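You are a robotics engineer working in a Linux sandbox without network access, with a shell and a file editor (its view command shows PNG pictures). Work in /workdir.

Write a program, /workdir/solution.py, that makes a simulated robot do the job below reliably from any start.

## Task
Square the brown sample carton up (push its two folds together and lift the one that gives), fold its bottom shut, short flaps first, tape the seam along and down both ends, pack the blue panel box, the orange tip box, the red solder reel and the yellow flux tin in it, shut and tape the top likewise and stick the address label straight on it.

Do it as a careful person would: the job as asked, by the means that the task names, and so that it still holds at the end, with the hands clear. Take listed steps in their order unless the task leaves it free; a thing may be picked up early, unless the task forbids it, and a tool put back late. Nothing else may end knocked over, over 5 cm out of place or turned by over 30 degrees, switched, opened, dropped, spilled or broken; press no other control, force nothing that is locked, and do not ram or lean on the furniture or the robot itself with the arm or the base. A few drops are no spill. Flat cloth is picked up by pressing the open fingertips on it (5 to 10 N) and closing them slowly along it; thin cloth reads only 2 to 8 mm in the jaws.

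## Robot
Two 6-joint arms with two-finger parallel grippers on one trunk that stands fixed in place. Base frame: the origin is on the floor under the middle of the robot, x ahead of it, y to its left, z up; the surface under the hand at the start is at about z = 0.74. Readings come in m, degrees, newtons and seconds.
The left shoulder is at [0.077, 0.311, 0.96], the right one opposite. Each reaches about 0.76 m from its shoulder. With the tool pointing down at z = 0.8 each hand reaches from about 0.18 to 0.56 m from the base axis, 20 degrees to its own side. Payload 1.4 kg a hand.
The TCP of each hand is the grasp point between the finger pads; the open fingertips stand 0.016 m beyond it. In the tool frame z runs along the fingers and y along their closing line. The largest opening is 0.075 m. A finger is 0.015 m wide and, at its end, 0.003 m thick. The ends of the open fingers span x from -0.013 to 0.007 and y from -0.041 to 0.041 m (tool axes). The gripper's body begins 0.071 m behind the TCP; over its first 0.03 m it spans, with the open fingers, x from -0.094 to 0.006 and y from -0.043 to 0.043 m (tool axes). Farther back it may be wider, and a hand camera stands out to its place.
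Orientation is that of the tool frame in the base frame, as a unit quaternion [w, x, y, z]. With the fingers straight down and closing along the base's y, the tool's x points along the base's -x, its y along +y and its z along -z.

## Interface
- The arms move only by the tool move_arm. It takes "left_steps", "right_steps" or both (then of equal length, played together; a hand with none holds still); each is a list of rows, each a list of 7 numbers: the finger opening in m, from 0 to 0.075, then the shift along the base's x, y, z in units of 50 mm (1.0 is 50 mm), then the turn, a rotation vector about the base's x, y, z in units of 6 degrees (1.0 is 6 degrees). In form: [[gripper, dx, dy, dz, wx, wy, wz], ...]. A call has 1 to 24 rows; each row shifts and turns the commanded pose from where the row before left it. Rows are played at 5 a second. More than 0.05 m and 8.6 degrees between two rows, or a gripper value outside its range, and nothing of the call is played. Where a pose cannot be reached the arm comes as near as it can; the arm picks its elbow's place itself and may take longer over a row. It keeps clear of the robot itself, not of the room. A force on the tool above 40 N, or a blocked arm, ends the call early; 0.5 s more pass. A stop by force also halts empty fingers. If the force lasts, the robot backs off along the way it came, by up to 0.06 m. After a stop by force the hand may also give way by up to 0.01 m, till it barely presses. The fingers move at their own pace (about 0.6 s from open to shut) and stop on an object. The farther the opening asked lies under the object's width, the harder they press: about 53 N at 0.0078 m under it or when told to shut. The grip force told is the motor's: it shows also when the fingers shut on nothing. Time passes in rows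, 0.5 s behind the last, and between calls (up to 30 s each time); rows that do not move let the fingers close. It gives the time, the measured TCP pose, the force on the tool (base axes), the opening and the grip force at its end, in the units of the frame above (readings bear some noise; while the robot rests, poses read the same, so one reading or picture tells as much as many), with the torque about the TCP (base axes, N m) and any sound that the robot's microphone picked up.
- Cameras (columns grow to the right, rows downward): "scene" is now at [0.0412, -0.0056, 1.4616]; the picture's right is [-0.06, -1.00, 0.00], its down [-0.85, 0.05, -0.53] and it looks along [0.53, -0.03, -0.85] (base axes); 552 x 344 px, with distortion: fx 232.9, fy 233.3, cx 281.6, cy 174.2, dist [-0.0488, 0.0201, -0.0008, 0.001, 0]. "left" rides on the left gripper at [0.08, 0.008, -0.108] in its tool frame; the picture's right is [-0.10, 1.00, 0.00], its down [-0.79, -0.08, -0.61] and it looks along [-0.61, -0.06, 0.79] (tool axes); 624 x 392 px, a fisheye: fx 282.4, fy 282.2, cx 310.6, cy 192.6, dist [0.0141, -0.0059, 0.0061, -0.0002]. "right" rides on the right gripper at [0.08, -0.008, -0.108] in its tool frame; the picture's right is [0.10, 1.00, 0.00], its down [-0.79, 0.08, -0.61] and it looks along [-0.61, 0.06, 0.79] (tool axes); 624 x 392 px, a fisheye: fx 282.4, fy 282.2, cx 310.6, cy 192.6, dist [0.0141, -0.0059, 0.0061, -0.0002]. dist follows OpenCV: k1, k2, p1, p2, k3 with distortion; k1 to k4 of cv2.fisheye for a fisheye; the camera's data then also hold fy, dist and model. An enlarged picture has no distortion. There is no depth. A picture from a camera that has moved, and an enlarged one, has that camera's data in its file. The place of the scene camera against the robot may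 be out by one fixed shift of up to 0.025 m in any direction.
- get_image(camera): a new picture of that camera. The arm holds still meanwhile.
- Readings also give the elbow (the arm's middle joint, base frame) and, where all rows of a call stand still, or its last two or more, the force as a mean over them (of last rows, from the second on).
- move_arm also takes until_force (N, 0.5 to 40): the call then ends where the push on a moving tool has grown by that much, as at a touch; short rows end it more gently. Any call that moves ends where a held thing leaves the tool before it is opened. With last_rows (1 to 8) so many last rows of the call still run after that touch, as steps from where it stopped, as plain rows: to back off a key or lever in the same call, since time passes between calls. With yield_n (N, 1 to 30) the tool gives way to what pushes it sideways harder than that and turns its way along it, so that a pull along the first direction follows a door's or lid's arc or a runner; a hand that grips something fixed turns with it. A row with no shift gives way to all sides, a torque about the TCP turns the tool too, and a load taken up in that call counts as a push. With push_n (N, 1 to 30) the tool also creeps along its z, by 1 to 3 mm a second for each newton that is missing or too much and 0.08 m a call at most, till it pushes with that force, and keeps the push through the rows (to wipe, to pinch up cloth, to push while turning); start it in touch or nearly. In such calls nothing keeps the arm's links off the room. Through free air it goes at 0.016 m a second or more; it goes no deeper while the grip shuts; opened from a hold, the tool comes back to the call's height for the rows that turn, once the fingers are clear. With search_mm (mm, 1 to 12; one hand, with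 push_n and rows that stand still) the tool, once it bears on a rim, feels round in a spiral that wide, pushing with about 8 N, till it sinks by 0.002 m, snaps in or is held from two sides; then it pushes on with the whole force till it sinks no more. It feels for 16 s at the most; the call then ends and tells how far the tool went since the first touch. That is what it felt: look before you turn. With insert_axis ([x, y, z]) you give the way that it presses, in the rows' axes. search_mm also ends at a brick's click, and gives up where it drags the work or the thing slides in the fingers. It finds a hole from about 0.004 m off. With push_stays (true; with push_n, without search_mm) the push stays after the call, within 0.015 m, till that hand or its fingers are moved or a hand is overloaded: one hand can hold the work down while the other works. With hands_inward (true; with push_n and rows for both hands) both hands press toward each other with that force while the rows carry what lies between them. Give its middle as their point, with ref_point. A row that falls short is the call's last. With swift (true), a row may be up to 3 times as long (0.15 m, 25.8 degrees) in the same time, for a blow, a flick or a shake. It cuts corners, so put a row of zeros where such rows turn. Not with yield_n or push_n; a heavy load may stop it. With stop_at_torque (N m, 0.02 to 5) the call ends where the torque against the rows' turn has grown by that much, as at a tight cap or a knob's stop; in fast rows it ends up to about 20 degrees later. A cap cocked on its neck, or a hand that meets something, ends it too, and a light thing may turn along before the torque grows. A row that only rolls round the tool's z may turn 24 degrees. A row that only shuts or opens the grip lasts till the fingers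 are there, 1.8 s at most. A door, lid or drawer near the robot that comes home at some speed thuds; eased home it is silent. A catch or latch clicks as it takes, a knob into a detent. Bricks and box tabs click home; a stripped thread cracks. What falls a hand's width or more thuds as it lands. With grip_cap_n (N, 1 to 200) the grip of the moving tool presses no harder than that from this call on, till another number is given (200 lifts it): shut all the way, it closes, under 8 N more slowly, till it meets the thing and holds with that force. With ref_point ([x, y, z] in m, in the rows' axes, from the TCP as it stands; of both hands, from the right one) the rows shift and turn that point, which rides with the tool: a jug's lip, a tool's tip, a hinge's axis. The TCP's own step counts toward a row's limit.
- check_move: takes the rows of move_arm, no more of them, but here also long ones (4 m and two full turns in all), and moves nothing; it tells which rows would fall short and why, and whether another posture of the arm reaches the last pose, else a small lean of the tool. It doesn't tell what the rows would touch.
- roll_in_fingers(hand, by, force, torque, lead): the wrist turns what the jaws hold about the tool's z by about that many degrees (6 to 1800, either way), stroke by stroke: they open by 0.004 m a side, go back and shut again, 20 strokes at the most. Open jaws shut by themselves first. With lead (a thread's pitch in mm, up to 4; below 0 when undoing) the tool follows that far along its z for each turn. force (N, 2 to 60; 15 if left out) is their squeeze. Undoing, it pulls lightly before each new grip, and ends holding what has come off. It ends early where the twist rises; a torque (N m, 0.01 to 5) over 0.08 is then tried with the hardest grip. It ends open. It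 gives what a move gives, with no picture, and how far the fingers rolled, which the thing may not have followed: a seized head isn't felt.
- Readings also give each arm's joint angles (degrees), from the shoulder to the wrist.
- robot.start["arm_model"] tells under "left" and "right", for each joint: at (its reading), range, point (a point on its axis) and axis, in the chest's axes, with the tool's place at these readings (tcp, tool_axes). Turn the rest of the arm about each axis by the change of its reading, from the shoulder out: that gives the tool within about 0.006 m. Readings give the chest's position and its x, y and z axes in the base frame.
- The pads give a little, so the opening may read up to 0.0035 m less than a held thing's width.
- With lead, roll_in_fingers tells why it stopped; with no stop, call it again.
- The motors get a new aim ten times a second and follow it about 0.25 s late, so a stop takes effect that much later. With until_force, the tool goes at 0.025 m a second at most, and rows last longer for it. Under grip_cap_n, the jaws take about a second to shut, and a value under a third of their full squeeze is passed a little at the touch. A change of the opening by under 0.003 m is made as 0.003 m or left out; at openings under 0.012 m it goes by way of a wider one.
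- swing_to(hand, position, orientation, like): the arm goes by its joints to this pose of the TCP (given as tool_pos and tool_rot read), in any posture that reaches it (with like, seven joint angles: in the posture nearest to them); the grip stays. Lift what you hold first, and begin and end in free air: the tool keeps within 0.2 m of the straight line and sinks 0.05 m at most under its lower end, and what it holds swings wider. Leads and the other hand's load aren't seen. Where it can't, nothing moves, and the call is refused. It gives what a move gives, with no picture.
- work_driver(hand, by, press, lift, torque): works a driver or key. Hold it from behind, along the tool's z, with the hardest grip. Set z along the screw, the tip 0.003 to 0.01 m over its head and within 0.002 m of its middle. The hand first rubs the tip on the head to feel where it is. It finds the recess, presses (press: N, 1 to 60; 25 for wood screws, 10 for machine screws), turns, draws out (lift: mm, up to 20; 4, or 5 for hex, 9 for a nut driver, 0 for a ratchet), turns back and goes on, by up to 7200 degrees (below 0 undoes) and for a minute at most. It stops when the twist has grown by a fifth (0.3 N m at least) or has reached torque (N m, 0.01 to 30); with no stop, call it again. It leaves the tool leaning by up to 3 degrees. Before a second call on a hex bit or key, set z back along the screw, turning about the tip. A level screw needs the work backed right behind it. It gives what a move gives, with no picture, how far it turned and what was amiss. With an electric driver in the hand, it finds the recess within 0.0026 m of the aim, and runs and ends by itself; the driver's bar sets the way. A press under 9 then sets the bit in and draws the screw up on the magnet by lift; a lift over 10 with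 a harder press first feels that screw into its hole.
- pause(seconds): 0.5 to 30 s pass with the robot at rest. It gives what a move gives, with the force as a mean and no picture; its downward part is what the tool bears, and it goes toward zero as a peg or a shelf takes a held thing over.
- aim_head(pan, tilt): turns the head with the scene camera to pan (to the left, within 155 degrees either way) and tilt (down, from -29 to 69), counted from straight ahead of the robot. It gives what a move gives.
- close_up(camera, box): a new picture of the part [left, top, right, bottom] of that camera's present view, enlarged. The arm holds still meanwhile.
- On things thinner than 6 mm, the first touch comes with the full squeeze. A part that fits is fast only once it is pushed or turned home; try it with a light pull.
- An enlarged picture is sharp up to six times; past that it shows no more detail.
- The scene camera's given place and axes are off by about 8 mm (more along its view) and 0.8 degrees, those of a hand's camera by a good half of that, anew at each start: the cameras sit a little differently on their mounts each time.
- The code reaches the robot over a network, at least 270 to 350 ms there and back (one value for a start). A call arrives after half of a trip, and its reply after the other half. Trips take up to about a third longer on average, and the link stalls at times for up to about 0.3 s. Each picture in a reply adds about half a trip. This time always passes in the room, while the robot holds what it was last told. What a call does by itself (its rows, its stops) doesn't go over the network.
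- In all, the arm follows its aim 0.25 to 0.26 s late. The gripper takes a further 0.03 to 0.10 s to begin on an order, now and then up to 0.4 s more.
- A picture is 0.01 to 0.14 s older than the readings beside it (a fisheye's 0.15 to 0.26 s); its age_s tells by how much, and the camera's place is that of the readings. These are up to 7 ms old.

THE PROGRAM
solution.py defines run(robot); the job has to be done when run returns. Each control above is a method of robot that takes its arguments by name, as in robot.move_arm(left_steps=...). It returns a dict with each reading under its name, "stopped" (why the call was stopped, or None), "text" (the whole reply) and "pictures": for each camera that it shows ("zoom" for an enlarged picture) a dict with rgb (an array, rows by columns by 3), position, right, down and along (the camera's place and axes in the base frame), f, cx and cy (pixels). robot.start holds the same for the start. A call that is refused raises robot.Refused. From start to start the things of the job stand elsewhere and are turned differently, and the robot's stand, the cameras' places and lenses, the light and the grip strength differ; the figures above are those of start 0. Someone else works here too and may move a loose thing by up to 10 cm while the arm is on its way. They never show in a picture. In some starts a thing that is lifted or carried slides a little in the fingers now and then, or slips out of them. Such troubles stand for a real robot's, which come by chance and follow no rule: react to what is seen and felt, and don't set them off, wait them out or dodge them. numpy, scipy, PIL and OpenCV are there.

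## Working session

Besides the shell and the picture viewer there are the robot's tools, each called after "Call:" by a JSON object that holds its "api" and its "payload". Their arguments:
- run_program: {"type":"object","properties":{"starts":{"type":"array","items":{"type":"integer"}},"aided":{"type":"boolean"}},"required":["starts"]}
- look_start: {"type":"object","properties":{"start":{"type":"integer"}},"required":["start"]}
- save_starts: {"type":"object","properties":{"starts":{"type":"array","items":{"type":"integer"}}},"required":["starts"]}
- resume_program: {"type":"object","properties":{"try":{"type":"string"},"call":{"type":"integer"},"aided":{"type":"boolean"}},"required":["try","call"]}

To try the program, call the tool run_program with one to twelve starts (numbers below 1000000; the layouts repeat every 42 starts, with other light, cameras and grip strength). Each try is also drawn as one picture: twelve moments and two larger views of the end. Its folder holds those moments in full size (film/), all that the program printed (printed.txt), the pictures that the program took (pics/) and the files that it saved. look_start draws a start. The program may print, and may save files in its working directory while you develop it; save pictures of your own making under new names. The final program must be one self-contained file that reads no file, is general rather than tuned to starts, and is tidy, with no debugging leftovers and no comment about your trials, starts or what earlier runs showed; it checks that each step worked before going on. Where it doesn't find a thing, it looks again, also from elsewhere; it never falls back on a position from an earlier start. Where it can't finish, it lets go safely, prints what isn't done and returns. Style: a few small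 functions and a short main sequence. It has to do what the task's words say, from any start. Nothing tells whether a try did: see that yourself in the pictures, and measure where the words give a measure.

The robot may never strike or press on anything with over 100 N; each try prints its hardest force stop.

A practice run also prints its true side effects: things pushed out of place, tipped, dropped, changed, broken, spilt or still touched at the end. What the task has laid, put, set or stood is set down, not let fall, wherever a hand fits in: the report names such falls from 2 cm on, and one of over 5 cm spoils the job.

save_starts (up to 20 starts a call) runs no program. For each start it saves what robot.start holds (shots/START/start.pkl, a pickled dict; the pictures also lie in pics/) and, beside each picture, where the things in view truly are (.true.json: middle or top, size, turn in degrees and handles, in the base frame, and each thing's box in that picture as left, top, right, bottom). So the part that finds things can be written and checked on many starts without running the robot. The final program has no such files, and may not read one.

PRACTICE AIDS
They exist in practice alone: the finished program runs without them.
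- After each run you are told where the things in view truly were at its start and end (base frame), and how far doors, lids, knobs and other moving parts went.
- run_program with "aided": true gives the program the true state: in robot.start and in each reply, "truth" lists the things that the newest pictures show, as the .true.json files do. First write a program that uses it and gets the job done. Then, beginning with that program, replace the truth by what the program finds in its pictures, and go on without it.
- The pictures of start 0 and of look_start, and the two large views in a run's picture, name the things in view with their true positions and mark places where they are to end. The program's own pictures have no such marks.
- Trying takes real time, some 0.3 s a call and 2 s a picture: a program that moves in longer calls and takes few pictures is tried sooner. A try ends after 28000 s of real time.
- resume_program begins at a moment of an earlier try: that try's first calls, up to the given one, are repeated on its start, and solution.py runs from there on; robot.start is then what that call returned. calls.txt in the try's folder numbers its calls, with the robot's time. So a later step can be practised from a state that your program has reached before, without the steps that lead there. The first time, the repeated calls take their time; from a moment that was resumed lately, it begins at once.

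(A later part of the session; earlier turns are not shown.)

```bash
cd /workdir && cat src/f_square.py src/g_carry.py && cat dev/dbg.py dev/x3.py dev/res dev/lg dev/mk
```

```text
# ---------------------------------------------------------------- squaring the carton up

def flat_room(bench, spot):
    """How far the flat carton would lie from the nearest thing."""
    grid = np.array(list(product(np.linspace(-.186, .186, 13), np.linspace(-.123, .123, 9), [.01])))
    return bench.room(spot.at() + grid @ spot.axes.T, CARTON)


def at_fold(hand, spot, angle, tilt):
    """The left fingertips at the foot of the opening carton, or the right ones at its upper right edge.

    The carton slides to the right as it opens, to leave room for its walls to lean over.
    """
    spot = spot.shifted(np.interp(angle, (25, 100), (0, .1)) - np.interp(spot.bend, (25, 100), (0, .1)))
    along, away, _ = spot.axes.T
    if hand == 'left':
        axes = leaning(-away, tilt, along, np.interp(angle, (50, 75, 112), (13, 24, 50)))
        return touching(spot.at(-.111, -.01, np.interp(angle, (50, 75), (0, .008))), axes, -Z)
    axes = leaning(-away, tilt, -along, np.interp(angle, (15, 75, 110, 150), (10, -5, -5, 10)))
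    return Aim(spot.at(.112 + .15 * cos(angle), -.01, .008 + .148 * sin(angle)), axes, 0., TIP + vec(0, .005, -.007))


def at_folds(bench, spot):
    """The easiest way for both hands to open the carton, and its score."""
    def way(hand, tilt):
        beside = at_fold(hand, spot, spot.bend, tilt).moved(-SIDE[hand] * .013 * spot.axes[:, 0])
        angles = (75, 100, 112) if hand == 'left' else (75, 110, 145)
        return [aim.moved(.004 * Z) for aim in (beside, *(at_fold(hand, spot, angle, tilt) for angle in angles))]
    return together(way, bench.obstacles(CARTON), (6, -6, 18, 30))


def place_to_open(bench):
    """The spot near the flat carton's own that leaves most room for it and the hands."""
    spot = bench.spots[CARTON]
    spots = [Spot(x, y, yaw) for x in np.arange(max(.3, bench.near + .1), .53, .02)
             for y in np.arange(-.12, .13, .015) for yaw in range(-120, -59, 10)]

    def score(goal):
        halfway = flat_room(bench, spot.toward(goal, .5))
        on_table = min(goal.at(.2)[0], goal.at(-.2)[0]) - bench.near - .06
        return min(flat_room(bench, goal) / .02, 1) + min(halfway / .04, 0) + min(on_table / .02, 0) - (
            goal.apart(spot) + 1.5 * abs(goal.x - .38) + abs(goal.yaw + 90) / 150)

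    spots = sorted([spot] * int(abs(spot.yaw + 90) < 30) + spots, key=score)[-120:]
    return max(spots, key=lambda goal: score(goal) + 2 * min(at_folds(bench, goal.shifted(-.075))[1], .6) + .1 * (goal is spot))


def drag_flat(bench, goal):
    """Two fingertips press on the flat carton and slide it toward the goal."""
    def plan(spot):
        end = spot.toward(goal, min(1, 60 / (abs(goal.yaw - spot.yaw) + 1)))
        across = heading(-90 - (end.yaw - spot.yaw) / 2 - spot.yaw)[:2] * vec(.11, .08)

        def way(hand, tilt, turn):
            axes = leaning(heading(180 - SIDE[hand] * turn), tilt)
            aims = [touching(spot.toward(end, part).at(*-SIDE[hand] * across, .008), axes, -Z) for part in (0, .33, .67, 1)]
            pull = unit(aims[-1].point - aims[0].point + 1e-6)
            return [aims[0].moved(.05 * Z), aims[0].pressing(-5 * Z), *(aim.pressing(2 * pull - 5 * Z) for aim in aims[1:]),
                    aims[-1].moved(.05 * Z)]
        return together(way, bench.obstacles(CARTON), (10, 25), (20, 50))[0]

    spot = bench.spots[CARTON]
    bench.arms.glide(*bench.approach(CARTON, plan), step=.008)
    bench.spots[CARTON] = spot.toward(goal, min(1, 60 / (abs(goal.yaw - spot.yaw) + 1)))
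    bench.find(CARTON)


def lay_out(bench):
    """Brings the flat carton, its print to the right, to where it can be opened."""
    if isinstance(bench.kinds[CARTON], Tube):
        bench.kinds[CARTON], bench.spots[CARTON] = Flat(), bench.spots[CARTON].shifted(.075)._replace(bend=0)
    spot = bench.find(CARTON)
    plain = [bench.detail.share([spot.shifted(turn=turn).box((.04, .17), (-.025, .025), (.007, .008)).corners()], 'card')
             for turn in (0, 180)]
    if plain[0] > plain[1]:
        bench.spots[CARTON] = spot._replace(yaw=wrap(spot.yaw + 270) - 90)
    for _ in range(6):
        goal = place_to_open(bench)
        if goal.apart(bench.spots[CARTON]) < .012:
            break
        drag_flat(bench, goal)
    bench.kinds[CARTON], bench.spots[CARTON] = Tube(), bench.spots[CARTON].shifted(-.075)


def open_out(bench, squeeze, most):
    """Pushes the folds together, lifts the right one, and holds it past square till the creases have set."""
    arms = bench.arms

    def plan(spot):
        tips = at_folds(bench, spot._replace(bend=spot.bend * (spot.bend > 18)))[0][0]
        return [{hand: aim.moved(height * Z) for hand, aim in tips.items()} for height in (.06, .008, -.012)]

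    def stage(angle, force):
        left, right = (at_fold(hand, spot, angle, tilts[hand]).moved(rises[hand]) for hand in SIDE)
        return {'left': left.pressing(force * (angle < 30) * spot.axes[:, 0] - (angle < 60) * Z),
                'right': right.pressing(spot.axes @ vec(cos(angle), 0, sin(angle)) * -force)}

    def gives(angle, force):
        tips = stage(angle, force)
        arms.follow(tips, within=.008, tries=1 + (angle > 30), step=.005)
        apart = norm(np.subtract(*(arms.point(hand, aim.at) for hand, aim in tips.items())))
        return -.04 < apart - norm(tips['left'].point - tips['right'].point) < .012 + .02 * (angle > 50)

    near, down = bench.approach(CARTON, plan)
    arms.follow(near, within=.003)
    arms.glide(down, step=.004)
    spot = bench.spots[CARTON]
    tilts = {hand: np.degrees(np.arcsin(aim.axes[:, 2] @ spot.axes[:, 1])) for hand, aim in down.items()}
    spot = spot._replace(bend=spot.bend * (spot.bend > 18))
    rises = {hand: (arms.point(hand, aim.at)[2] - aim.point[2] - .008) * Z for hand, aim in down.items()}
    strokes = ((0, 9), (0, 20), (0, squeeze), (2, squeeze + 1), (5, squeeze), (9, 26), (15, 18), (25, 10), (37, 6), (50, 4),
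               (63, 3), (75, 3), (87, 3), (100, 3), (112, 3))
    if all(gives(angle, force) for angle, force in strokes if angle > spot.bend - 5):
        foot = arms.aim['left']
        arms.glide(*({'left': foot.moved(spot.axes @ shift)} for shift in ((-.04, 0, .04), (-.13, 0, .12), (-.2, 0, .2))))
        for angle in np.linspace(120, most, 4):
            arms.follow({'right': stage(angle, 2.5)['right']}, within=.008, tries=2, step=.008)
        arms.wait(25)
        for angle in np.linspace(most - 12, 86, 5):
            arms.follow({'right': stage(angle, 1)['right']}, tries=1, step=.008)
        arms.glide({'right': arms.aim['right'].pressing(NONE).moved(spot.axes @ vec(.03, 0, .04))})
        bench.spots[CARTON] = spot.shifted(np.interp(spot.bend, (25, 100), (.1, 0)))
    else:
        arms.glide({hand: aim.pressing(NONE) for hand, aim in arms.aim.items()}, step=.008)
        arms.glide({hand: aim.moved(.01 * Z) for hand, aim in near.items()}, step=.008)
    bench.find(CARTON)


def square_up(bench):
    for attempt in range(5):
        if bench.spots[CARTON].bend < 18:
            lay_out(bench)
        open_out(bench, 33 + attempt, 145 + 2 * attempt)
        if 83 < bench.spots[CARTON].bend < 105:
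            return
    raise Trouble('the carton does not open')


# ---------------------------------------------------------------- moving the squared carton

BOTTOM_UP, UPRIGHT = .171, .1                           # the height of the upper creases


def work_spot(bench, yaw):
    """A place that suits both arms, and where the carton has room to turn."""
    def score(spot):
        return min(bench.room(spot.at(z=.02)[None], CARTON), .19) - .25 * norm(spot.at() - vec(.41, -.02, TABLE))
    return max((Spot(x, y, yaw) for x in np.arange(max(.3, bench.near + .135), .52, .01)
                for y in np.arange(-.12, .12, .01)), key=score)


def pinched(bench, path, half, force):
    """Stages that carry the carton between two fingertips; path lists their middle and the way from left to right."""
    def way(hand, lean, tilt, roll):
        def aim(middle, azimuth, off=0.):
            inward, away = SIDE[hand] * heading(azimuth), heading(azimuth + 90)
            axes = rot(np.cross(away, Z), tilt) @ leaning(heading(180 + SIDE[hand] * roll), 0, inward, lean)
            return touching(middle - (half + off) * inward, axes, inward).pressing(force * inward * (off == 0))
        return [aim(*path[0], .04).moved(.03 * Z), aim(*path[0], .012), *(aim(*place) for place in path),
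                aim(*path[-1], .012), aim(*path[-1], .04).moved(.03 * Z)]
    return together(way, bench.obstacles(CARTON), (30, 24), (0, 15, -15, 30, -30, 45, -45), (50, 42, 65))


def carry(bench, plan):
    stages = bench.approach(CARTON, lambda spot: plan(spot)[0])
    bench.arms.follow(stages[0])
    bench.arms.glide(*stages[1:], step=.008)


def tip_over(bench, hold, reach, rest, goal):
    """Lifts the carton by a point (y, z) of its end walls, so that it swings round, and sets it down at the goal.

    reach is the point's distance from the farthest lower edge, and rest its height afterwards.
    """
    def plan(spot):
        start, azimuth = spot.at(0, *hold), wrap(spot.yaw + 90, 180) - 90
        roll, level = -np.sign(hold[0]) * spot.axes[:, 1], spot.at(0, hold[0])
        high = level + .05 * roll + (reach + .022) * Z
        path = [(point, azimuth) for point in (start, level + (reach - .017) * Z, level + .02 * roll + (reach + .008) * Z)]
        path += [(high + part * (goal.at(z=reach + .012) - high), azimuth + part * (goal.yaw - azimuth)) for part in (0, .5, 1)]
        return pinched(bench, path + [(goal.at(z=rest), goal.yaw)], LENGTH / 2, 4.5)
    carry(bench, plan)


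def stand_up(bench):
    goal = work_spot(bench, -90)
    tip_over(bench, (-.036, .0785), .177, .159, goal)
    bench.kinds[CARTON], bench.spots[CARTON] = Standing(BOTTOM_UP, 'short'), goal
    bench.find(CARTON)


def bring(bench, yaw):
    """Slides and turns the standing carton to the work spot, at this yaw."""
    for _ in range(7):
        goal = work_spot(bench, yaw)
        if bench.spots[CARTON].apart(goal) < .018:
            return

        def stroke(spot):
            sense = np.sign(goal.yaw - spot.yaw)
            azimuth = wrap(spot.yaw + 88 + 8 * sense, 90) - 88 - 8 * sense
            turn = np.clip(goal.yaw - spot.yaw, -138 - azimuth, -36 - azimuth)
            return azimuth, goal._replace(yaw=spot.yaw + turn, bend=spot.bend)

        def plan(spot):
            azimuth, end = stroke(spot)
            places = [spot.toward(end, part) for part in np.linspace(0, 1, 7)]
            path = [(place.at(z=bench.kinds[CARTON].rim - .025 + .004 * (place is not places[0])),
                     azimuth + place.yaw - spot.yaw) for place in places]
            return pinched(bench, path, LENGTH / 2 if abs(sin(azimuth - spot.yaw)) < .5 else WIDTH / 2, 6)

        carry(bench, plan)
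        bench.spots[CARTON] = stroke(bench.spots[CARTON])[1]
        bench.find(CARTON)
    raise Trouble('the carton does not come to its place')


# ---- development hooks
import pickle, time, traceback
np.set_printoptions(precision=4, suppress=True, linewidth=220)
class D: n=0; warn=0; truth={}; fresh={}; pics=[]; hist={}; t=0; keep=0; tag=''
def log(*a):
    s=' '.join(str(np.round(x,4)) if isinstance(x,(np.ndarray,float)) else '(%.3f,%.3f,%.0f)'%x if isinstance(x,Spot) else str(x) for x in a)
    open('log.txt','a').write(s+'\n')
def mm(v): return np.round(np.asarray(v)*1000).astype(int)
_call=Arms.call
def call(s,name,**k):
    r=_call(s,name,**k); D.n+=1; D.t=r.get('t',D.t)
    T={t['name'].replace('brown sample carton','C'):t for t in r.get('truth',[])}
    if r.get('pictures'):
        D.fresh=T; D.truth.update(T)
        if D.keep:
            for pic in r['pictures'].values(): D.pics.append(dict(n=D.n,tag=D.tag,pic=pic,truth=T,reading={k:v for k,v in s.reading.items() if k not in('pictures','text','truth','arm_model')}))
    extra=[l for l in r['text'].split('\n') if not l.startswith(('left_','right_','chest','head','t: ','left joints','right joints','truth','stops so far','hardest press'))]
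    if extra and name not in('close_up','get_image') and extra!=['heard: rip']: D.warn+=1; D.warn<40 and log('  !',D.n,name,str(extra).replace('; the commanded pose is now the measured one','').replace(' (the readings are from after the stop)','').replace(', approached as far as the arm can','')[:200])
    return r
Arms.call=call
def st(a,tag=''):
    o=[f'#{D.n} t={D.t}',tag]
    for h in SIDE:
        if h in a.aim: o+=[h[0].upper(),mm(a.point(h,a.aim[h].at)),'e',mm(a.point(h,a.aim[h].at)-a.aim[h].point),'F',np.round(a.reading[h+'_ft_force']).astype(int),'w',a.width(h)]
    log(*o)
def ct():
    c=D.fresh.get('C'); o=[]
    if c: o+=['C',c['centre'],c['yaw'],c['tilt']]
    o+=[''.join(w[0] for w in k.split()[1:])+'=%d'%t['now'] for k,t in sorted(D.fresh.items()) if 'now' in t]
    log('    true',*o)
def dump(): pickle.dump(D.pics,open('pics.pkl','wb'))
def true_spot(name,T=None):
    T=T or D.truth; t=T.get({CARTON:'C',GUN:'red tape gun'}.get(name,name))
    if not t: return None
    s=Spot(*t['centre'][:2],t['yaw'])
    return s.shifted(.075) if name==CARTON else s
def errors(b):
    o=[]
    for n,s in b.spots.items():
        t=true_spot(n); p=b.kinds[n].period
        o.append(n.split()[-1]+(' ?' if not t else ' %d,%d,%d'%(*mm(s.at()-t.at())[:2],wrap(s.yaw-t.yaw,p) if p else 0)))
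    return ' | '.join(o)
def mark(b,name):
    a=b.arms; robot=a.robot; a.robot=None; a.reading={k:v for k,v in a.reading.items() if k not in('pictures','truth','arm_model')}
    w=b.whole; keep=w.colour,w.picture; w.colour=np.zeros(w.colour.shape,np.uint8); w.picture={k:v for k,v in w.picture.items() if k!='rgb'}
    det=b.__dict__.pop('detail',None)
    import io,zlib
    class P(pickle.Pickler):
        def persistent_id(s,o): return o.__name__ if isinstance(o,type) and globals().get(o.__name__) is o else None
    f=io.BytesIO(); P(f).dump((D.n,b)); D.hist[name]=(D.n,zlib.compress(f.getvalue())); a.robot=robot; w.colour,w.picture=keep; b.detail=det
    pickle.dump(D.hist,open('state.pkl','wb')); log('== %s  call %d  t=%.0f'%(name,D.n,D.t))
def unmark(blob,robot=None):
    import io,zlib
    class U(pickle.Unpickler):
        def persistent_load(s,n): return globals()[n]
    D.n,b=U(io.BytesIO(zlib.decompress(blob))).load(); b.arms.robot=robot; return b
def carton_truth(b):
    T=D.fresh; k=b.kinds[CARTON]; c=T.get('C')
    if not c: return None
    if isinstance(k,Flat): return true_spot(CARTON,T)
    if isinstance(k,Tube): return Spot(*c['centre'][:2],c['yaw'])
    t=T.get('C inside')
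    if 'C left wall' in T and 'C right wall' in T:
        l,r=vec(*T['C left wall']['centre']),vec(*T['C right wall']['centre']); return Spot(*((l+r)/2)[:2],angle_of(*(r-l)[:2]))
    if t: return Spot(*t['top'][:2],t['yaw'])
_find=Bench.find
def find(b,name):
    s=_find(b,name); t=carton_truth(b) if name==CARTON else true_spot(name,D.fresh); p=b.kinds[name].period
    o=['#%d t=%.0f'%(D.n,D.t),'find',name.split()[-1],'(%.3f,%.3f,%.0f,%.0f)'%s]
    if t: o+=['err %d,%d,%d'%(*mm(s.at()-t.at())[:2],wrap(s.yaw-t.yaw,p) if p else 0)]
    if name==CARTON and D.fresh: o+=['tilt',D.fresh.get('C',{}).get('tilt')]+[''.join(w[0] for w in k.split()[1:])+'=%d'%t['now'] for k,t in sorted(D.fresh.items()) if 'now' in t]
    log(*o); return s
Bench.find=find
_together=together
def together(way,*a,**k):
    r=_together(way,*a,**k)
    if r[1]<.4 and 'at_folds' not in way.__qualname__: log('  low comfort',way.__qualname__.split('.')[0],'%.2f'%r[1])
    return r
def peek(b,tag='',point=None,half=.19):
    b.close(b.spots[CARTON].at(z=.1) if point is None else point,half); st(b.arms,tag); ct()
RESUME=None
def steps(robot,STEPS):
    import base64
    t=time.time(); b=None; names=[n for n,_ in STEPS]
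    try:
        if RESUME:
            b=unmark(base64.b64decode(RESUME[1]),robot); b.arms.reading={**b.arms.reading,**robot.start}; STEPS=STEPS[names.index(RESUME[0])+1:] if RESUME[0] in names else STEPS
        else: b=Bench(Arms(robot)); b.calibrate(); b.survey(); log(b.fix,'edges',mm([b.near,b.back,b.left,b.right])); mark(b,'survey')
        for name,f in STEPS:
            D.tag=name; D.b=b; f(b); mark(b,name)
    except Exception: log(traceback.format_exc()[-700:])
    log('real %.0f sim %.0f calls %d'%(time.time()-t,D.t,D.n)); dump()
def why(hand,aims,obstacles,load=None):
    c=comfort(hand,aims,obstacles,load); i=int(c.argmin()); aim=aims[i]; q=joints(hand,aim); m=np.minimum(q-LOW,HIGH-q)
    if m.min()/14<=c[i]+1e-6: return '%s[%d] %.2f J%d=%.0f'%(hand[0],i,c[i],m.argmin()+1,q[m.argmin()])
    best=min(obstacles+TRUNK,key=lambda box: comfort(hand,[aim],[box],load)[0]+1e-6*(box is not TRUNK[0])); tool=hand_balls(aim.grip)
    if load is not None: tool=np.vstack([tool,load])
    B=arm_balls(hand,q,tool); g=best.gap(B); k=int((g+np.r_[np.full(13,-.03),-np.minimum(.2*(TIP[2]-tool[:,2]),.022)]).argmin())
    return '%s[%d] %.2f %s gap %d to %s'%(hand[0],i,c[i],'link%d'%k if k<13 else 'tool%s'%mm(tool[k-13,:3]),g[k]*1000,mm(best.middle))
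_follow=Arms.follow
def follow(a,*S,**k):
    for s in S:
        r=_follow(a,s,**k)
        if D.verbose>1: D.b.close(D.b.spots[CARTON].at(z=.08),.2)
        if D.verbose:
            o=['#%d'%D.n]
            for h in s: o+=[h[0].upper(),mm(a.point(h,s[h].at)-s[h].point),np.round(a.reading[h+'_ft_force']).astype(int)]
            if D.verbose>1: o+=[mm(D.fresh.get('C',{}).get('centre',[0,0])[:2])]+[''.join(w[0] for w in k.split()[1:])+'=%d'%t['now'] for k,t in sorted(D.fresh.items()) if 'now' in t and abs(t['now'])>1.5]
            log(*o)
    return r
Arms.follow=follow; D.verbose=0
def run(robot):
    D.keep=1; D.verbose=2
    def sq(b): lay_out(b); open_out(b,33,145); D.verbose=0; assert 80<b.spots[CARTON].bend<105
    steps(robot,[('square',sq),('stand',stand_up),('bring',lambda b: bring(b,-90))])
#!/bin/bash
# res <try dir prefix> <mark> <runner files...>: solution.py that goes on from that mark
cd /workdir; R=$(ls -d runs/$1* | head -1); M=$2; shift; shift
python3 - $R $M <<'PY'
import sys,pickle,base64
n,blob=pickle.load(open(sys.argv[1]+'/state.pkl','rb'))[sys.argv[2]]
open('dev/_state.py','w').write('RESUME=%r\n'%((sys.argv[2],base64.b64encode(blob).decode()),)); print(sys.argv[1],'call',n)
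PY
dev/mk dev/dbg.py dev/_state.py "$@"
#!/bin/bash
# lg <run prefix> <from mark or -> [lines]: the log from that mark on
cd /workdir; for d in runs/$1*; do echo $d; if [ "${2:--}" = - ]; then cat $d/log.txt; else sed -n "/== $2 /,\$p" $d/log.txt; fi | grep -v -E '^ +(File|D.tag|~|raise|steps|Traceback)|^Traceback|^$' | sed -E 's/ [a-z]{2,3}f=-?[01]\b//g; s/ +/ /g; s/\[ /[/g; s/ w 0.0( |$)/ /g; s/; the commanded pose is now the measured one//; s/ bw=[0-9]+//; s/ rw=[0-9]+//' | cut -c1-170 | head -${3:-60}; done
#!/bin/bash
cd /workdir; cat src/*.py "$@" > solution.py; python3 -m py_compile solution.py && python3 dev/names.py solution.py && date +%T
```

```bash
cd /workdir && cat src/c_see.py src/d_things.py
```

```text
# ---------------------------------------------------------------- seeing

# log(red / green) and log(blue / green), counted from the table's
HUES = {'table': (0, 0), 'blue': (-.12, .25), 'grey': (.23, -.25), 'card': (.45, -.59), 'tape': (.62, -.83),
        'orange': (.78, -.96), 'red': (1.1, -.36), 'pink': (.6, -.22), 'yellow': (.36, -1.3)}
COLOURS = [*HUES, 'dark', 'white']
FINGERS = np.array([(x, s * y, z) for s in (1, -1) for x, y, z in
                    ((.007, .003, .016), (-.008, .003, .016), (.007, .023, -.05), (-.07, .023, -.05))])


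def logs(picture):
    return np.log(cv2.GaussianBlur(picture['rgb'].astype(np.float32), (0, 0), .8) + 8)


def table_colour(picture):
    """The commonest bluish colour."""
    light = logs(picture)
    blueness = light[..., 2] - light[..., 0]
    return np.median(light[blueness > .75 * np.percentile(blueness, 93)], 0)


class View:
    """A picture sorted into colours, with its camera corrected by `fix` (a shift and a turn)."""

    def __init__(self, picture, table, fix=np.zeros(6)):
        self.picture = picture
        self.correct(fix)
        self.matrix = np.array([[picture['f'], 0, picture['cx']], [0, picture.get('fy', picture['f']), picture['cy']],
                                [0, 0, 1]])
        self.dist = vec(*picture.get('dist', np.zeros(5)))
        self.fisheye = picture.get('model') == 'fisheye'
        light = logs(picture) - table
        hue = light[..., (0, 2)] - light[..., 1:2]
        self.colour = np.argmin([((hue - centre) ** 2).sum(-1) for centre in HUES.values()], 0)
        grey = self.colour == COLOURS.index('grey')
        self.colour[grey & (light[..., 1] < -.05)] = COLOURS.index('dark')
        self.colour[grey & (light[..., 1] > .3)] = COLOURS.index('white')

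    def correct(self, fix):
        self.origin = self.picture['position'] + fix[:3]
        self.axes = cv2.Rodrigues(fix[3:])[0] @ np.column_stack([self.picture[k] for k in ('right', 'down', 'along')])

    def project(self, points):
        local = (points - self.origin) @ self.axes
        flat = local[..., :2] / np.maximum(local[..., 2:], .01)
        radius, k = np.linalg.norm(flat, axis=-1, keepdims=True) + 1e-9, self.dist
        if self.fisheye:
            flat = flat / radius * np.arctan(radius) * np.polyval([*k[::-1], 1], np.arctan(radius) ** 2)
        else:
            flat = flat * (1 + k[0] * radius ** 2 + k[1] * radius ** 4)
        return flat * np.diag(self.matrix)[:2] + self.matrix[:2, 2]

    def on_level(self, pixels, z):
        """Where the pixels' rays meet the height z."""
        undistort = cv2.fisheye.undistortPoints if self.fisheye else cv2.undistortPoints
        flat = undistort(np.reshape(pixels, (-1, 1, 2)).astype(float), self.matrix, self.dist)[:, 0]
        rays = np.c_[flat, np.ones(len(flat))] @ self.axes.T
        return self.origin + rays * (z - self.origin[2]) / rays[:, 2:]

    def has(self, colours):
        return np.isin(self.colour, [COLOURS.index(name) for name in colours.split()])

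    def draw(self, solids):
        """The mask of convex solids, each given by its corners."""
        mask = np.zeros(self.colour.shape, np.uint8)
        for corners in solids:
            pixels = np.clip(self.project(corners) * 16, -1e6, 1e6).astype(np.int32)
            cv2.fillConvexPoly(mask, cv2.convexHull(pixels), 1, shift=4)
        return mask

    def share(self, solids, colours, outside=()):
        """How much of the solids' outline has these colours."""
        mask = self.draw(solids) > self.draw(outside)
        return self.has(colours)[mask].mean() if mask.any() else 0.

    def blobs(self, colours, z, outside=()):
        """The patches of these colours as points at height z, the largest first."""
        mask = cv2.morphologyEx((self.has(colours) > self.draw(outside)).astype(np.uint8), cv2.MORPH_OPEN, np.ones((2, 2)))
        count, labels, stats, _ = cv2.connectedComponentsWithStats(mask)
        order = 1 + np.argsort(-stats[1:, cv2.CC_STAT_AREA])
        return [self.on_level(np.argwhere(labels == i)[:, ::-1], z) for i in order[:8] if stats[i, cv2.CC_STAT_AREA] > 8]

    def fit(self, looks, guesses, steps, outside=()):
        """The values for which looks(values), a list of (colours, solids), covers its colours best, and the score."""
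        other = np.where(self.has('table'), -1, -.2)
        worth = {colours: np.where(self.has(colours) > self.draw(outside), 1, other).astype(np.float32)
                 for colours, _ in looks(guesses[0])}

        def score(values):
            total, covered = 0., np.zeros(self.colour.shape, np.uint8)
            for colours, solids in looks(values):
                mask = cv2.subtract(self.draw(solids), covered)
                total += cv2.mean(worth[colours], mask)[0] * cv2.countNonZero(mask)
                covered |= mask
            return total

        def climb(values, sizes):
            best = score(values)
            moves = np.diag(steps)[np.nonzero(steps)]
            for size in sizes:
                before = None
                while before != best:
                    before = best
                    for move in np.vstack([moves, -moves]) * size:
                        while (tried := score(values + move)) > best:
                            best, values = tried, values + move
            return values, best

        guesses = sorted((vec(*guess) for guess in guesses), key=score)[-4:]
        return climb(max((climb(guess, (4, 2)) for guess in guesses), key=lambda found: found[1])[0], (1, .5, .25))

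    def fingertip(self, tcp, axes, reach):
        """The pixel of the shut fingers' tip, within `reach` of where it should be, and how well the wedge fits."""
        tip = tcp + axes @ TIP
        pixel = self.project(tip)
        scale = self.matrix[0, 0] / ((tip - self.origin) @ self.axes[:, 2])
        half, room = int(.022 * scale), int(reach * scale)
        edge = 2 * (half + room)
        column, row = np.clip(np.round(pixel), 0, np.array(self.colour.shape[::-1])).astype(int) + edge
        wedge = np.pad(self.draw([tcp + FINGERS @ axes.T]), edge)[row - half:row + half + 1, column - half:column + half + 1]
        ring = cv2.dilate(wedge, np.ones((half // 2 * 2 + 1,) * 2)) - wedge
        template = (wedge / max(wedge.sum(), 1) - ring / max(ring.sum(), 1)).astype(np.float32)
        dark = np.pad(self.has('dark').astype(np.float32), edge, constant_values=.5)
        half += room
        match = cv2.matchTemplate(dark[row - half:row + half + 1, column - half:column + half + 1], template, cv2.TM_CCORR)
        _, quality, _, place = cv2.minMaxLoc(match)
        return pixel + place - room, quality


def camera_fix(sightings):
    """The scene camera's shift and turn that put the fingertips, each a (view, tcp, axes), where they are seen."""
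    fix = np.zeros(6)
    for reach in (.055, .015):
        found = [(view, tcp + axes @ TIP, *view.fingertip(tcp, axes, reach)) for view, tcp, axes in sightings]
        found = [entry for entry in found if entry[3] > .6]

        def misses(fix):
            for view, *_ in sightings:
                view.correct(fix)
            return np.array([(view.project(tip) - pixel) / view.matrix[0, 0] * norm(tip - view.origin)
                             for view, tip, pixel, _ in found]).ravel()

        prior = vec(.02, .02, .02, .012, .012, .012)
        fix = least_squares(lambda fix: np.r_[misses(fix) / .003, fix / prior], fix, loss='soft_l1', x_scale=prior).x
        agreeing = (np.linalg.norm(misses(fix).reshape(-1, 2), axis=1) < .01).sum()
    return fix, agreeing


# ---------------------------------------------------------------- the things

LENGTH, WIDTH, HEIGHT, FLAP = .227, .157, .1, .075      # the carton's outside
CARTON, GUN, FEEDER = 'carton', 'tape gun', 'label feeder'


class Spot(NamedTuple):
    """Where a thing stands on the table, how it is turned, and how far the carton's creases are bent."""
    x: float
    y: float
    yaw: float
    bend: float = 0.

    @property
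    def axes(self):
        return spin(2, self.yaw)

    def at(self, x=0., y=0., z=0.):
        return vec(self.x, self.y, TABLE) + self.axes @ vec(x, y, z)

    def shifted(self, x=0., y=0., turn=0.):
        return Spot(*self.at(x, y)[:2], self.yaw + turn, self.bend)

    def toward(self, other, part):
        return Spot(*(vec(*self) + part * (vec(*other) - self)))

    def apart(self, other):
        """How far a point a hand's width from the middle is from its place in the other spot."""
        return norm(self.at() - other.at()) + .1 * abs(np.radians(self.yaw - other.yaw))

    def box(self, x, y, z):
        """The box over these three ranges of the thing's own axes."""
        low, high = np.transpose([x, y, z])
        return Box(self.at(*(low + high) / 2), (high - low) / 2, self.axes)

    def block(self, length, width, height):
        return self.box((-length / 2, length / 2), (-width / 2, width / 2), (0, height))

    def drum(self, radius, heights, x=0., y=0.):
        rim = spin(2, np.arange(0, 360, 20))[..., 0] * radius
        return np.vstack([self.at(x, y, z) + rim for z in heights])


class Item(NamedTuple):
    colour: str
    size: tuple
    period: int             # the turn after which it looks the same; 0 if it is round
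    bends = ()              # the bends to try, if it has creases

    def boxes(self, spot):
        return [spot.block(*self.size)]

    def looks(self, spot):
        solid = spot.block(*self.size).corners() if self.period else spot.drum(self.size[0] / 2, (0, self.size[2]))
        return [(self.colour, [solid])]


class Gun:
    """Lies on its side; x runs from the handle to the roller."""
    colour, size, period, bends = 'red', (.3, .125, .055), 360, ()

    def boxes(self, spot):
        return [spot.box((-.154, -.02), (-.03, -.004), (0, .045)), spot.box((-.018, .092), (-.035, .05), (0, .058)),
                spot.box((-.005, .08), (-.048, .063), (0, .058)), spot.box((.08, .154), (-.063, -.02), (0, .055))]

    def looks(self, spot):
        return [('red', [spot.box((-.1535, -.03), (-.028, -.006), (.014, .044)).corners(),
                         spot.drum(.034, (.055,), .037, .0075)]),
                ('tape orange', [spot.drum(.055, (.005, .053), .037, .0075)]),
                ('dark', [spot.drum(.0125, (.004, .054), .141, -.05)])]


class Feeder:
    """The label hangs over its edge toward -y."""
    colour, size, period, bends = 'dark', (.12, .118, .075), 360, ()

    def boxes(self, spot):
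        return [spot.block(*self.size), spot.box((-.031, .031), (-.083, 0), (.07, .076))]

    def looks(self, spot):
        return [('white', [spot.box((-.031, .031), (-.083, .017), (.074, .075)).corners()]),
                ('dark', [spot.box((-.059, .059), (-.05, .059), (0, .075)).corners()])]


class Flat:
    """The carton as it comes; the fold that gives is toward +x, and the bottom flaps are toward -y."""
    colour, size, period, bends = 'card', (.372, .246, .008), 180, ()

    def boxes(self, spot):
        return [spot.block(*self.size)]

    def looks(self, spot):
        return [('card', [spot.block(*self.size).corners()])]


class Tube:
    """The opened carton on its side; bend is the angle of its short walls to the table."""
    colour, size, period, bends = 'card', (.33, .246, .157), 180, (5, 45, 90)

    def boxes(self, spot):
        shift, height = .152 * cos(spot.bend), .152 * sin(spot.bend) + .005
        return [spot.box((part * shift - .114 + min(0, shift / 3), part * shift + .114 + max(0, shift / 3)),
                         (-.123, .123), (part * height, (part + 1 / 3) * height)) for part in (0, 1 / 3, 2 / 3)]

    def looks(self, spot):
        floor = spot.block(LENGTH, .246, .003).corners()
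        return [('card', [np.vstack([floor, floor + spot.axes @ vec(cos(spot.bend), 0, sin(spot.bend)) * .153])])]


class Standing(NamedTuple):
    """The squared carton, x along its seam; bend is how far the pair of flaps being worked on is folded in."""
    rim: float              # the height of the upper creases
    pair: str
    colour, size, period, bends = 'card tape', (.3, .2, .24), 180, (0, 50, 90)

    def boxes(self, spot):
        short, long = (spot.bend, 0) if self.pair == 'short' else (90, spot.bend)
        flaps = []
        for turn, half, across, angle in ((0, .112, .072, short), (180, .112, .072, short),
                                          (90, .0765, .11, long), (270, .0765, .11, long)):
            axes = spin(2, spot.yaw + turn) @ spin(1, -angle)
            flaps.append(Box(spot.shifted(turn=turn).at(half, 0, self.rim) + axes[:, 2] * FLAP / 2,
                             vec(.002, across, FLAP / 2), axes))
        return [spot.block(LENGTH, WIDTH, self.rim), *flaps]

    def looks(self, spot):
        return [(self.colour, [box.corners() for box in self.boxes(spot)])]


ITEMS = {'blue panel box': Item('blue', (.08, .046, .038), 180),
         'orange tip box': Item('orange tape', (.1, .032, .024), 180),
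         'red solder reel': Item('red pink', (.052, .052, .032), 0),
         'yellow flux tin': Item('yellow', (.048, .048, .03), 0)}
```

```bash
cd /workdir && cat src/e_bench.py
```

```text
class Bench:
    """What is known of the table and the things on it."""

    def __init__(self, arms):
        self.arms = arms
        self.fix = np.zeros(6)
        self.kinds = {GUN: Gun(), CARTON: Flat(), FEEDER: Feeder(), **ITEMS}
        self.spots = {}
        self.furniture = [Box(vec(.5, 0, .72), vec(.5, 1, .1)), Box(vec(.85, 0, .9), vec(.25, .35, .15)),
                          Box(vec(.5, .75, 1), vec(1, .2, 1))]
        self.park()
        arms.call('aim_head', pan=0, tilt=55)
        self.table = table_colour(self.picture('get_image', camera='scene'))
        self.wide()

    def picture(self, name, **arguments):
        return next(iter(self.arms.call(name, **arguments)['pictures'].values()))

    def wide(self):
        self.whole = View(self.picture('get_image', camera='scene'), self.table, self.fix)
        return self.whole

    def close(self, point, half):
        """An enlarged view that reaches `half` above and below the point."""
        size = self.whole.colour.shape[::-1]
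        half = vec(1.4, 1) * half * self.whole.matrix[0, 0] / ((point - self.whole.origin) @ self.whole.axes[:, 2])
        middle = np.clip(self.whole.project(point), half, size - half)
        box = [int(edge) for edge in (*(middle - half), *(middle + half))]
        self.detail = View(self.picture('close_up', camera='scene', box=box), self.table, self.fix)
        return self.detail

    def from_hand(self, hand):
        picture = self.picture('get_image', camera=hand)
        return View(picture, table_colour(picture))

    def things(self, *but):
        return [box for name, spot in self.spots.items() if name not in but for box in self.kinds[name].boxes(spot)]

    def obstacles(self, *but):
        return self.furniture + self.things(*but)

    def go(self, stage, *but):
        """Takes the hands through free air to their aims, in whichever order that can be done."""
        waiting = []
        for hand, aim in stage.items():
            if self.arms.plan(hand, aim, self.obstacles(*but)) is None:
                waiting.append(hand)
            else:
                self.arms.travel(hand, aim, self.obstacles(*but))
        for hand in waiting:
            self.arms.travel(hand, stage[hand], self.obstacles(*but))

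    def park(self, *hands):
        self.go({hand: Aim(vec(.25, .4 * SIDE[hand], .99), leaning(heading(-160 * SIDE[hand])))
                 for hand in hands or SIDE})

    def calibrate(self):
        """Corrects the scene camera's pose by where it sees the fingertips."""
        sightings = []
        for pair in (((.28, .12, .86), (.5, -.1, .86)), ((.5, .1, .86), (.28, -.12, .86)),
                     ((.38, .05, .86), (.44, -.28, .86)), ((.38, .07, .97), (.38, -.07, .97)),
                     ((.5, .2, .89), (.38, -.03, .86))):
            self.go({hand: Aim(vec(*point), leaning(-X, 15, -SIDE[hand] * Y, 35)) for hand, point in zip(SIDE, pair)})
            view = self.close(np.mean(pair, 0), .18)
            for hand, s in SIDE.items():
                tcp, axes = self.arms.pose(hand)
                sightings.append((view, tcp + vec(.002, .007 * s, 0), axes))     # a leaning hand droops
        self.fix, agreeing = camera_fix(sightings)
        self.park()
        if agreeing < 6:
            raise Trouble('the scene camera does not see the fingertips')

    def survey(self):
        """Finds the table's edges, the board at its back, the wall beside it, and all things."""
        top = self.wide().blobs('table', TABLE)[0]
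        (self.near, self.right), (far, self.left) = np.percentile(top[:, :2], (.2, 99.8), axis=0)
        self.near += .005
        self.back = far - .21
        self.furniture = [Box(vec(self.near + .35, 0, TABLE - .1), vec(.36, 1, .1)),
                          Box(vec(far, (self.left + self.right) / 2, .9), vec(.21, .24, .16)),
                          Box(vec(.5, self.left + .22, 1), vec(1, .2, 1))]
        for name in self.kinds:
            self.find(name)

    def hiding(self, name):
        """The outlines of what else is known to stand about."""
        return [self.furniture[1].corners(), TRUNK[0].corners()] * (name != CARTON) + [
            solid for other, spot in self.spots.items() if other != name and self.kinds[other].size[2] > .01
            for _, solids in self.kinds[other].looks(spot) for solid in solids]

    def patches(self, name, view):
        """The places on the table where the view shows the thing's colour."""
        kind = self.kinds[name]
        middles = [np.median(patch, 0) for patch in view.blobs(kind.colour, TABLE + .7 * kind.size[2], self.hiding(name))]
        return [Spot(x, y, 0) for x, y, _ in middles if self.near < x < self.back + .1 and self.right < y < self.left][:4]

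    def match(self, name, view, guesses):
        """The spot near one of the guesses where the view shows this thing, or None."""
        kind, hiding = self.kinds[name], self.hiding(name)
        guesses = guesses + [guess._replace(bend=bend) for guess in guesses for bend in kind.bends]
        values, _ = view.fit(lambda values: kind.looks(Spot(*values)), guesses,
                             (.002, .002, .2 / kind.size[0] * bool(kind.period), 2 * bool(kind.bends)), hiding)
        shares = [[view.share(solids, colours, hiding) for colours in (own, 'table')]
                  for own, solids in kind.looks(Spot(*values)) if kind.colour in own]
        return Spot(*values) if all(own > .2 and own > 2 * table for own, table in shares) else None

    def search(self, name, view):
        """Where the thing is in this view, however it is turned, or None."""
        last = self.spots.get(name, Spot(0, 0, -90))
        guesses = [Spot(place.x, place.y, last.yaw + turn - self.kinds[name].period / 2, last.bend)
                   for place in self.patches(name, view) for turn in range(0, self.kinds[name].period + 1, 15)]
        return self.match(name, view, guesses) if guesses else None

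    def close_on(self, name, spot):
        size = self.kinds[name].size
        return self.close(spot.at(z=size[2] / 2), .06 + .45 * max(size))

    def sightings(self, name):
        """Tries where the thing was, then all over the table, then again with the arms out of the way."""
        if name in self.spots:
            yield self.match(name, self.close_on(name, self.spots[name]), [self.spots[name]])
            self.wide()
        for _ in range(2):
            for place in self.patches(name, self.whole):
                yield self.search(name, self.close_on(name, place))
            self.park()
            self.wide()

    def find(self, name):
        spot = next(filter(None, self.sightings(name)), None)
        if spot is None:
            raise Trouble('the %s is nowhere to be seen' % name)
        self.spots[name] = spot
        return spot

    def approach(self, name, plan):
        """Goes to the first stage of plan(spot), afresh if the thing has moved by then. Returns the other stages."""
        for _ in range(4):
            spot = self.spots[name]
            stages = plan(spot)
            self.go(stages[0])
            if self.find(name).apart(spot) < .012:
                return stages[1:]
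        raise Trouble('the %s does not stay in one place' % name)

    def room(self, points, *but):
        """How far the points are from the nearest thing."""
        balls = np.c_[points, np.zeros(len(points))]
        return min(box.gap(balls).min() for box in self.furniture[1:] + self.things(*but))
```

```bash
cd /workdir && cat dev/x4.py && echo ------ && cat dev/e3.py dev/e4.py | head -120 && ls runs | tail -20
```

```text
def trial(b):
    a=b.arms; goal=Spot(.38,-.03,-90); b.find(CARTON)
    for ll,lr,F,h in ((27,22,25,2),(14,22,25,2),(8,22,25,2),(14,10,25,2),(8,4,25,2),(27,10,25,2),(14,10,25,5),(14,10,31,2),(27,22,19,2),(27,10,19,2),(14,10,19,5),(20,0,19,0)):
        if b.spots[CARTON].apart(goal)>.025: drag_flat(b,goal)
        spot=b.find(CARTON); along,away,_=spot.axes.T
        L=touching(spot.at(-.186,-.01,.001),leaning(-away,6,along,ll),-Z); R=touching(spot.at(.186,-.01,.001),leaning(-away,6,-along,lr),-Z)
        S=lambda z: {'left':L.moved(z*Z-.014*along),'right':R.moved(z*Z+.014*along)}
        b.go(S(.04)); a.follow(S(.012),within=.003); a.glide(S(-.008),step=.004)
        L2=L.moved((a.point('left',L.at)[2]-L.point[2]-.001)*Z); R2=R.moved((a.point('right',R.at)[2]-R.point[2]+h/1000)*Z); o=[]
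        for z,f in ((0,8),(0,16),(0,F),(.005,F),(.013,F),(.023,F*.9)):
            a.follow({'left':L2.pressing(f*along-Z),'right':R2.moved(z*Z).pressing(-f*along)},tries=1,step=.005)
            d=norm(a.point('left',L.at)-a.point('right',R.at))
            if z>.01 or (z==0 and f==F): b.close(spot.at(.07),.15); o+=['|',D.fresh.get('C left wall',{}).get('now'),np.round([a.reading[k+'_ft_force']@along for k in SIDE]).astype(int),mm(d),mm([a.point('left',L.at)[2]-.74,a.point('right',R.at)[2]-.74])]
            if d<.35: o+=['SLIP',f]; break
        log('TRIAL',ll,lr,F,h,*o)
        a.glide({'left':L2.pressing(2*along),'right':R2.pressing(-2*along)},S(.004),S(.04))
def run(robot):
    steps(robot,[('trial',trial)])
------
def cpose(g):
    C=g.truth['C']; u=rot(Z,C['yaw'])@X; return A(*C['centre'][:2],.74),u,np.cross(Z,u)
def run(robot):
    g=Rig(robot); c,u,v=cpose(g)
    a=c-.05*u; b=c+.17*u
    g.go(left=[tipat(a+.16*Z,DOWN,0),tipat(a+.02*Z,DOWN,0)],right=[tipat(b+.16*Z,DOWN,0),tipat(b+.02*Z,DOWN,0)])
    g.go(left=tipat(a+.002*Z,DOWN),right=tipat(b+.002*Z,DOWN),step=.004)
    c2=A(.385,.025,.74); u2=rot(Z,-102)@X
    a2=c2-.05*u2; b2=c2+.17*u2
    g.go(left=loaded('left',tipat(a2+.002*Z,DOWN),unit(a2-a)*2),right=loaded('right',tipat(b2+.002*Z,DOWN),unit(b2-b)*2),step=.006); g.st('dragged')

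    g.go(left=tipat(a2+.07*Z,DOWN),right=tipat(b2+.07*Z,DOWN))
    peek(g,'free'); c,u,v=cpose(g)
    RL=lambda t: rot(v,-t)@frame(-Z,-v)
    RR=lambda t: rot(v,t)@frame(-Z,-v)
    L=c-.125*u; Rr=c+.278*u; tl=28; tr=22
    g.go(left=[tipat(L+.07*Z,RL(tl),0),tipat(L+.015*Z,RL(tl),0)],right=[tipat(Rr+.07*Z,RR(tr),0),tipat(Rr+.015*Z,RR(tr),0)])
    g.go(left=tipat(L-.008*Z,RL(tl)),right=tipat(Rr-.008*Z,RR(tr)),step=.004)
    peek(g,'down')
    zl=tipof(g,'left')[2]-.74; zr=tipof(g,'right')[2]-.74; log(zl,zr)
    L=L+Z*zl+.012*u; Rr=Rr+Z*(zr+.002)-.015*u
    for F in (2,6,10,15,20):
        g.go(left=loaded('left',tipat(L,RL(tl)),F*u-Z*1),right=loaded('right',tipat(Rr,RR(tr)),-F*u),step=.004); peek(g,'F%d'%F)

    g.go(right=loaded('right',tipat(Rr+.02*Z,RR(tr)),-F*u),step=.004); peek(g,'lift')
def run(robot):
    g=Rig(robot)
    u=-Y; v=X
    RL=lambda t: rot(v,-t)@frame(-Z,-v)
    RR=lambda t: rot(v,t)@frame(-Z,-v)
    L=A(.338,.105,.741); H=A(.338,-.112,.743)
    def to(th,F,tl,tr,sh,r=.146):
        t=np.radians(th); d=r*(np.cos(t)*u+np.sin(t)*Z)
        g.go(left=loaded('left',tipat(L+sh*u,RL(tl)),F*u),right=loaded('right',tipat(H+sh*u+d,RR(tr)),-F*u-.5*F*Z*(th>60)),step=.006); peek(g,'th%d'%th,A(.37,-.05,.8))
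    to(60,2,35,40,.06)
    to(75,2,50,45,.06,.14)
    to(90,2,55,45,.06,.135)
    to(70,0,55,45,.06,.13)
    to(50,0,55,45,.06,.13)
    to(90,2,55,45,.06,.135)
    to(115,2,62,45,.06,.135)
    to(90,0,62,45,.06,.13)
    to(60,0,62,45,.06,.13)
044_start15
044_start2
044_start7
045_start1
045_start13
045_start6
046_start1
046_start13
046_start6
047_start0
047_start1
047_start8
048_start0
048_start1
048_start8
049_start0
050_start19
051_start19
052_start0
052_start1
```

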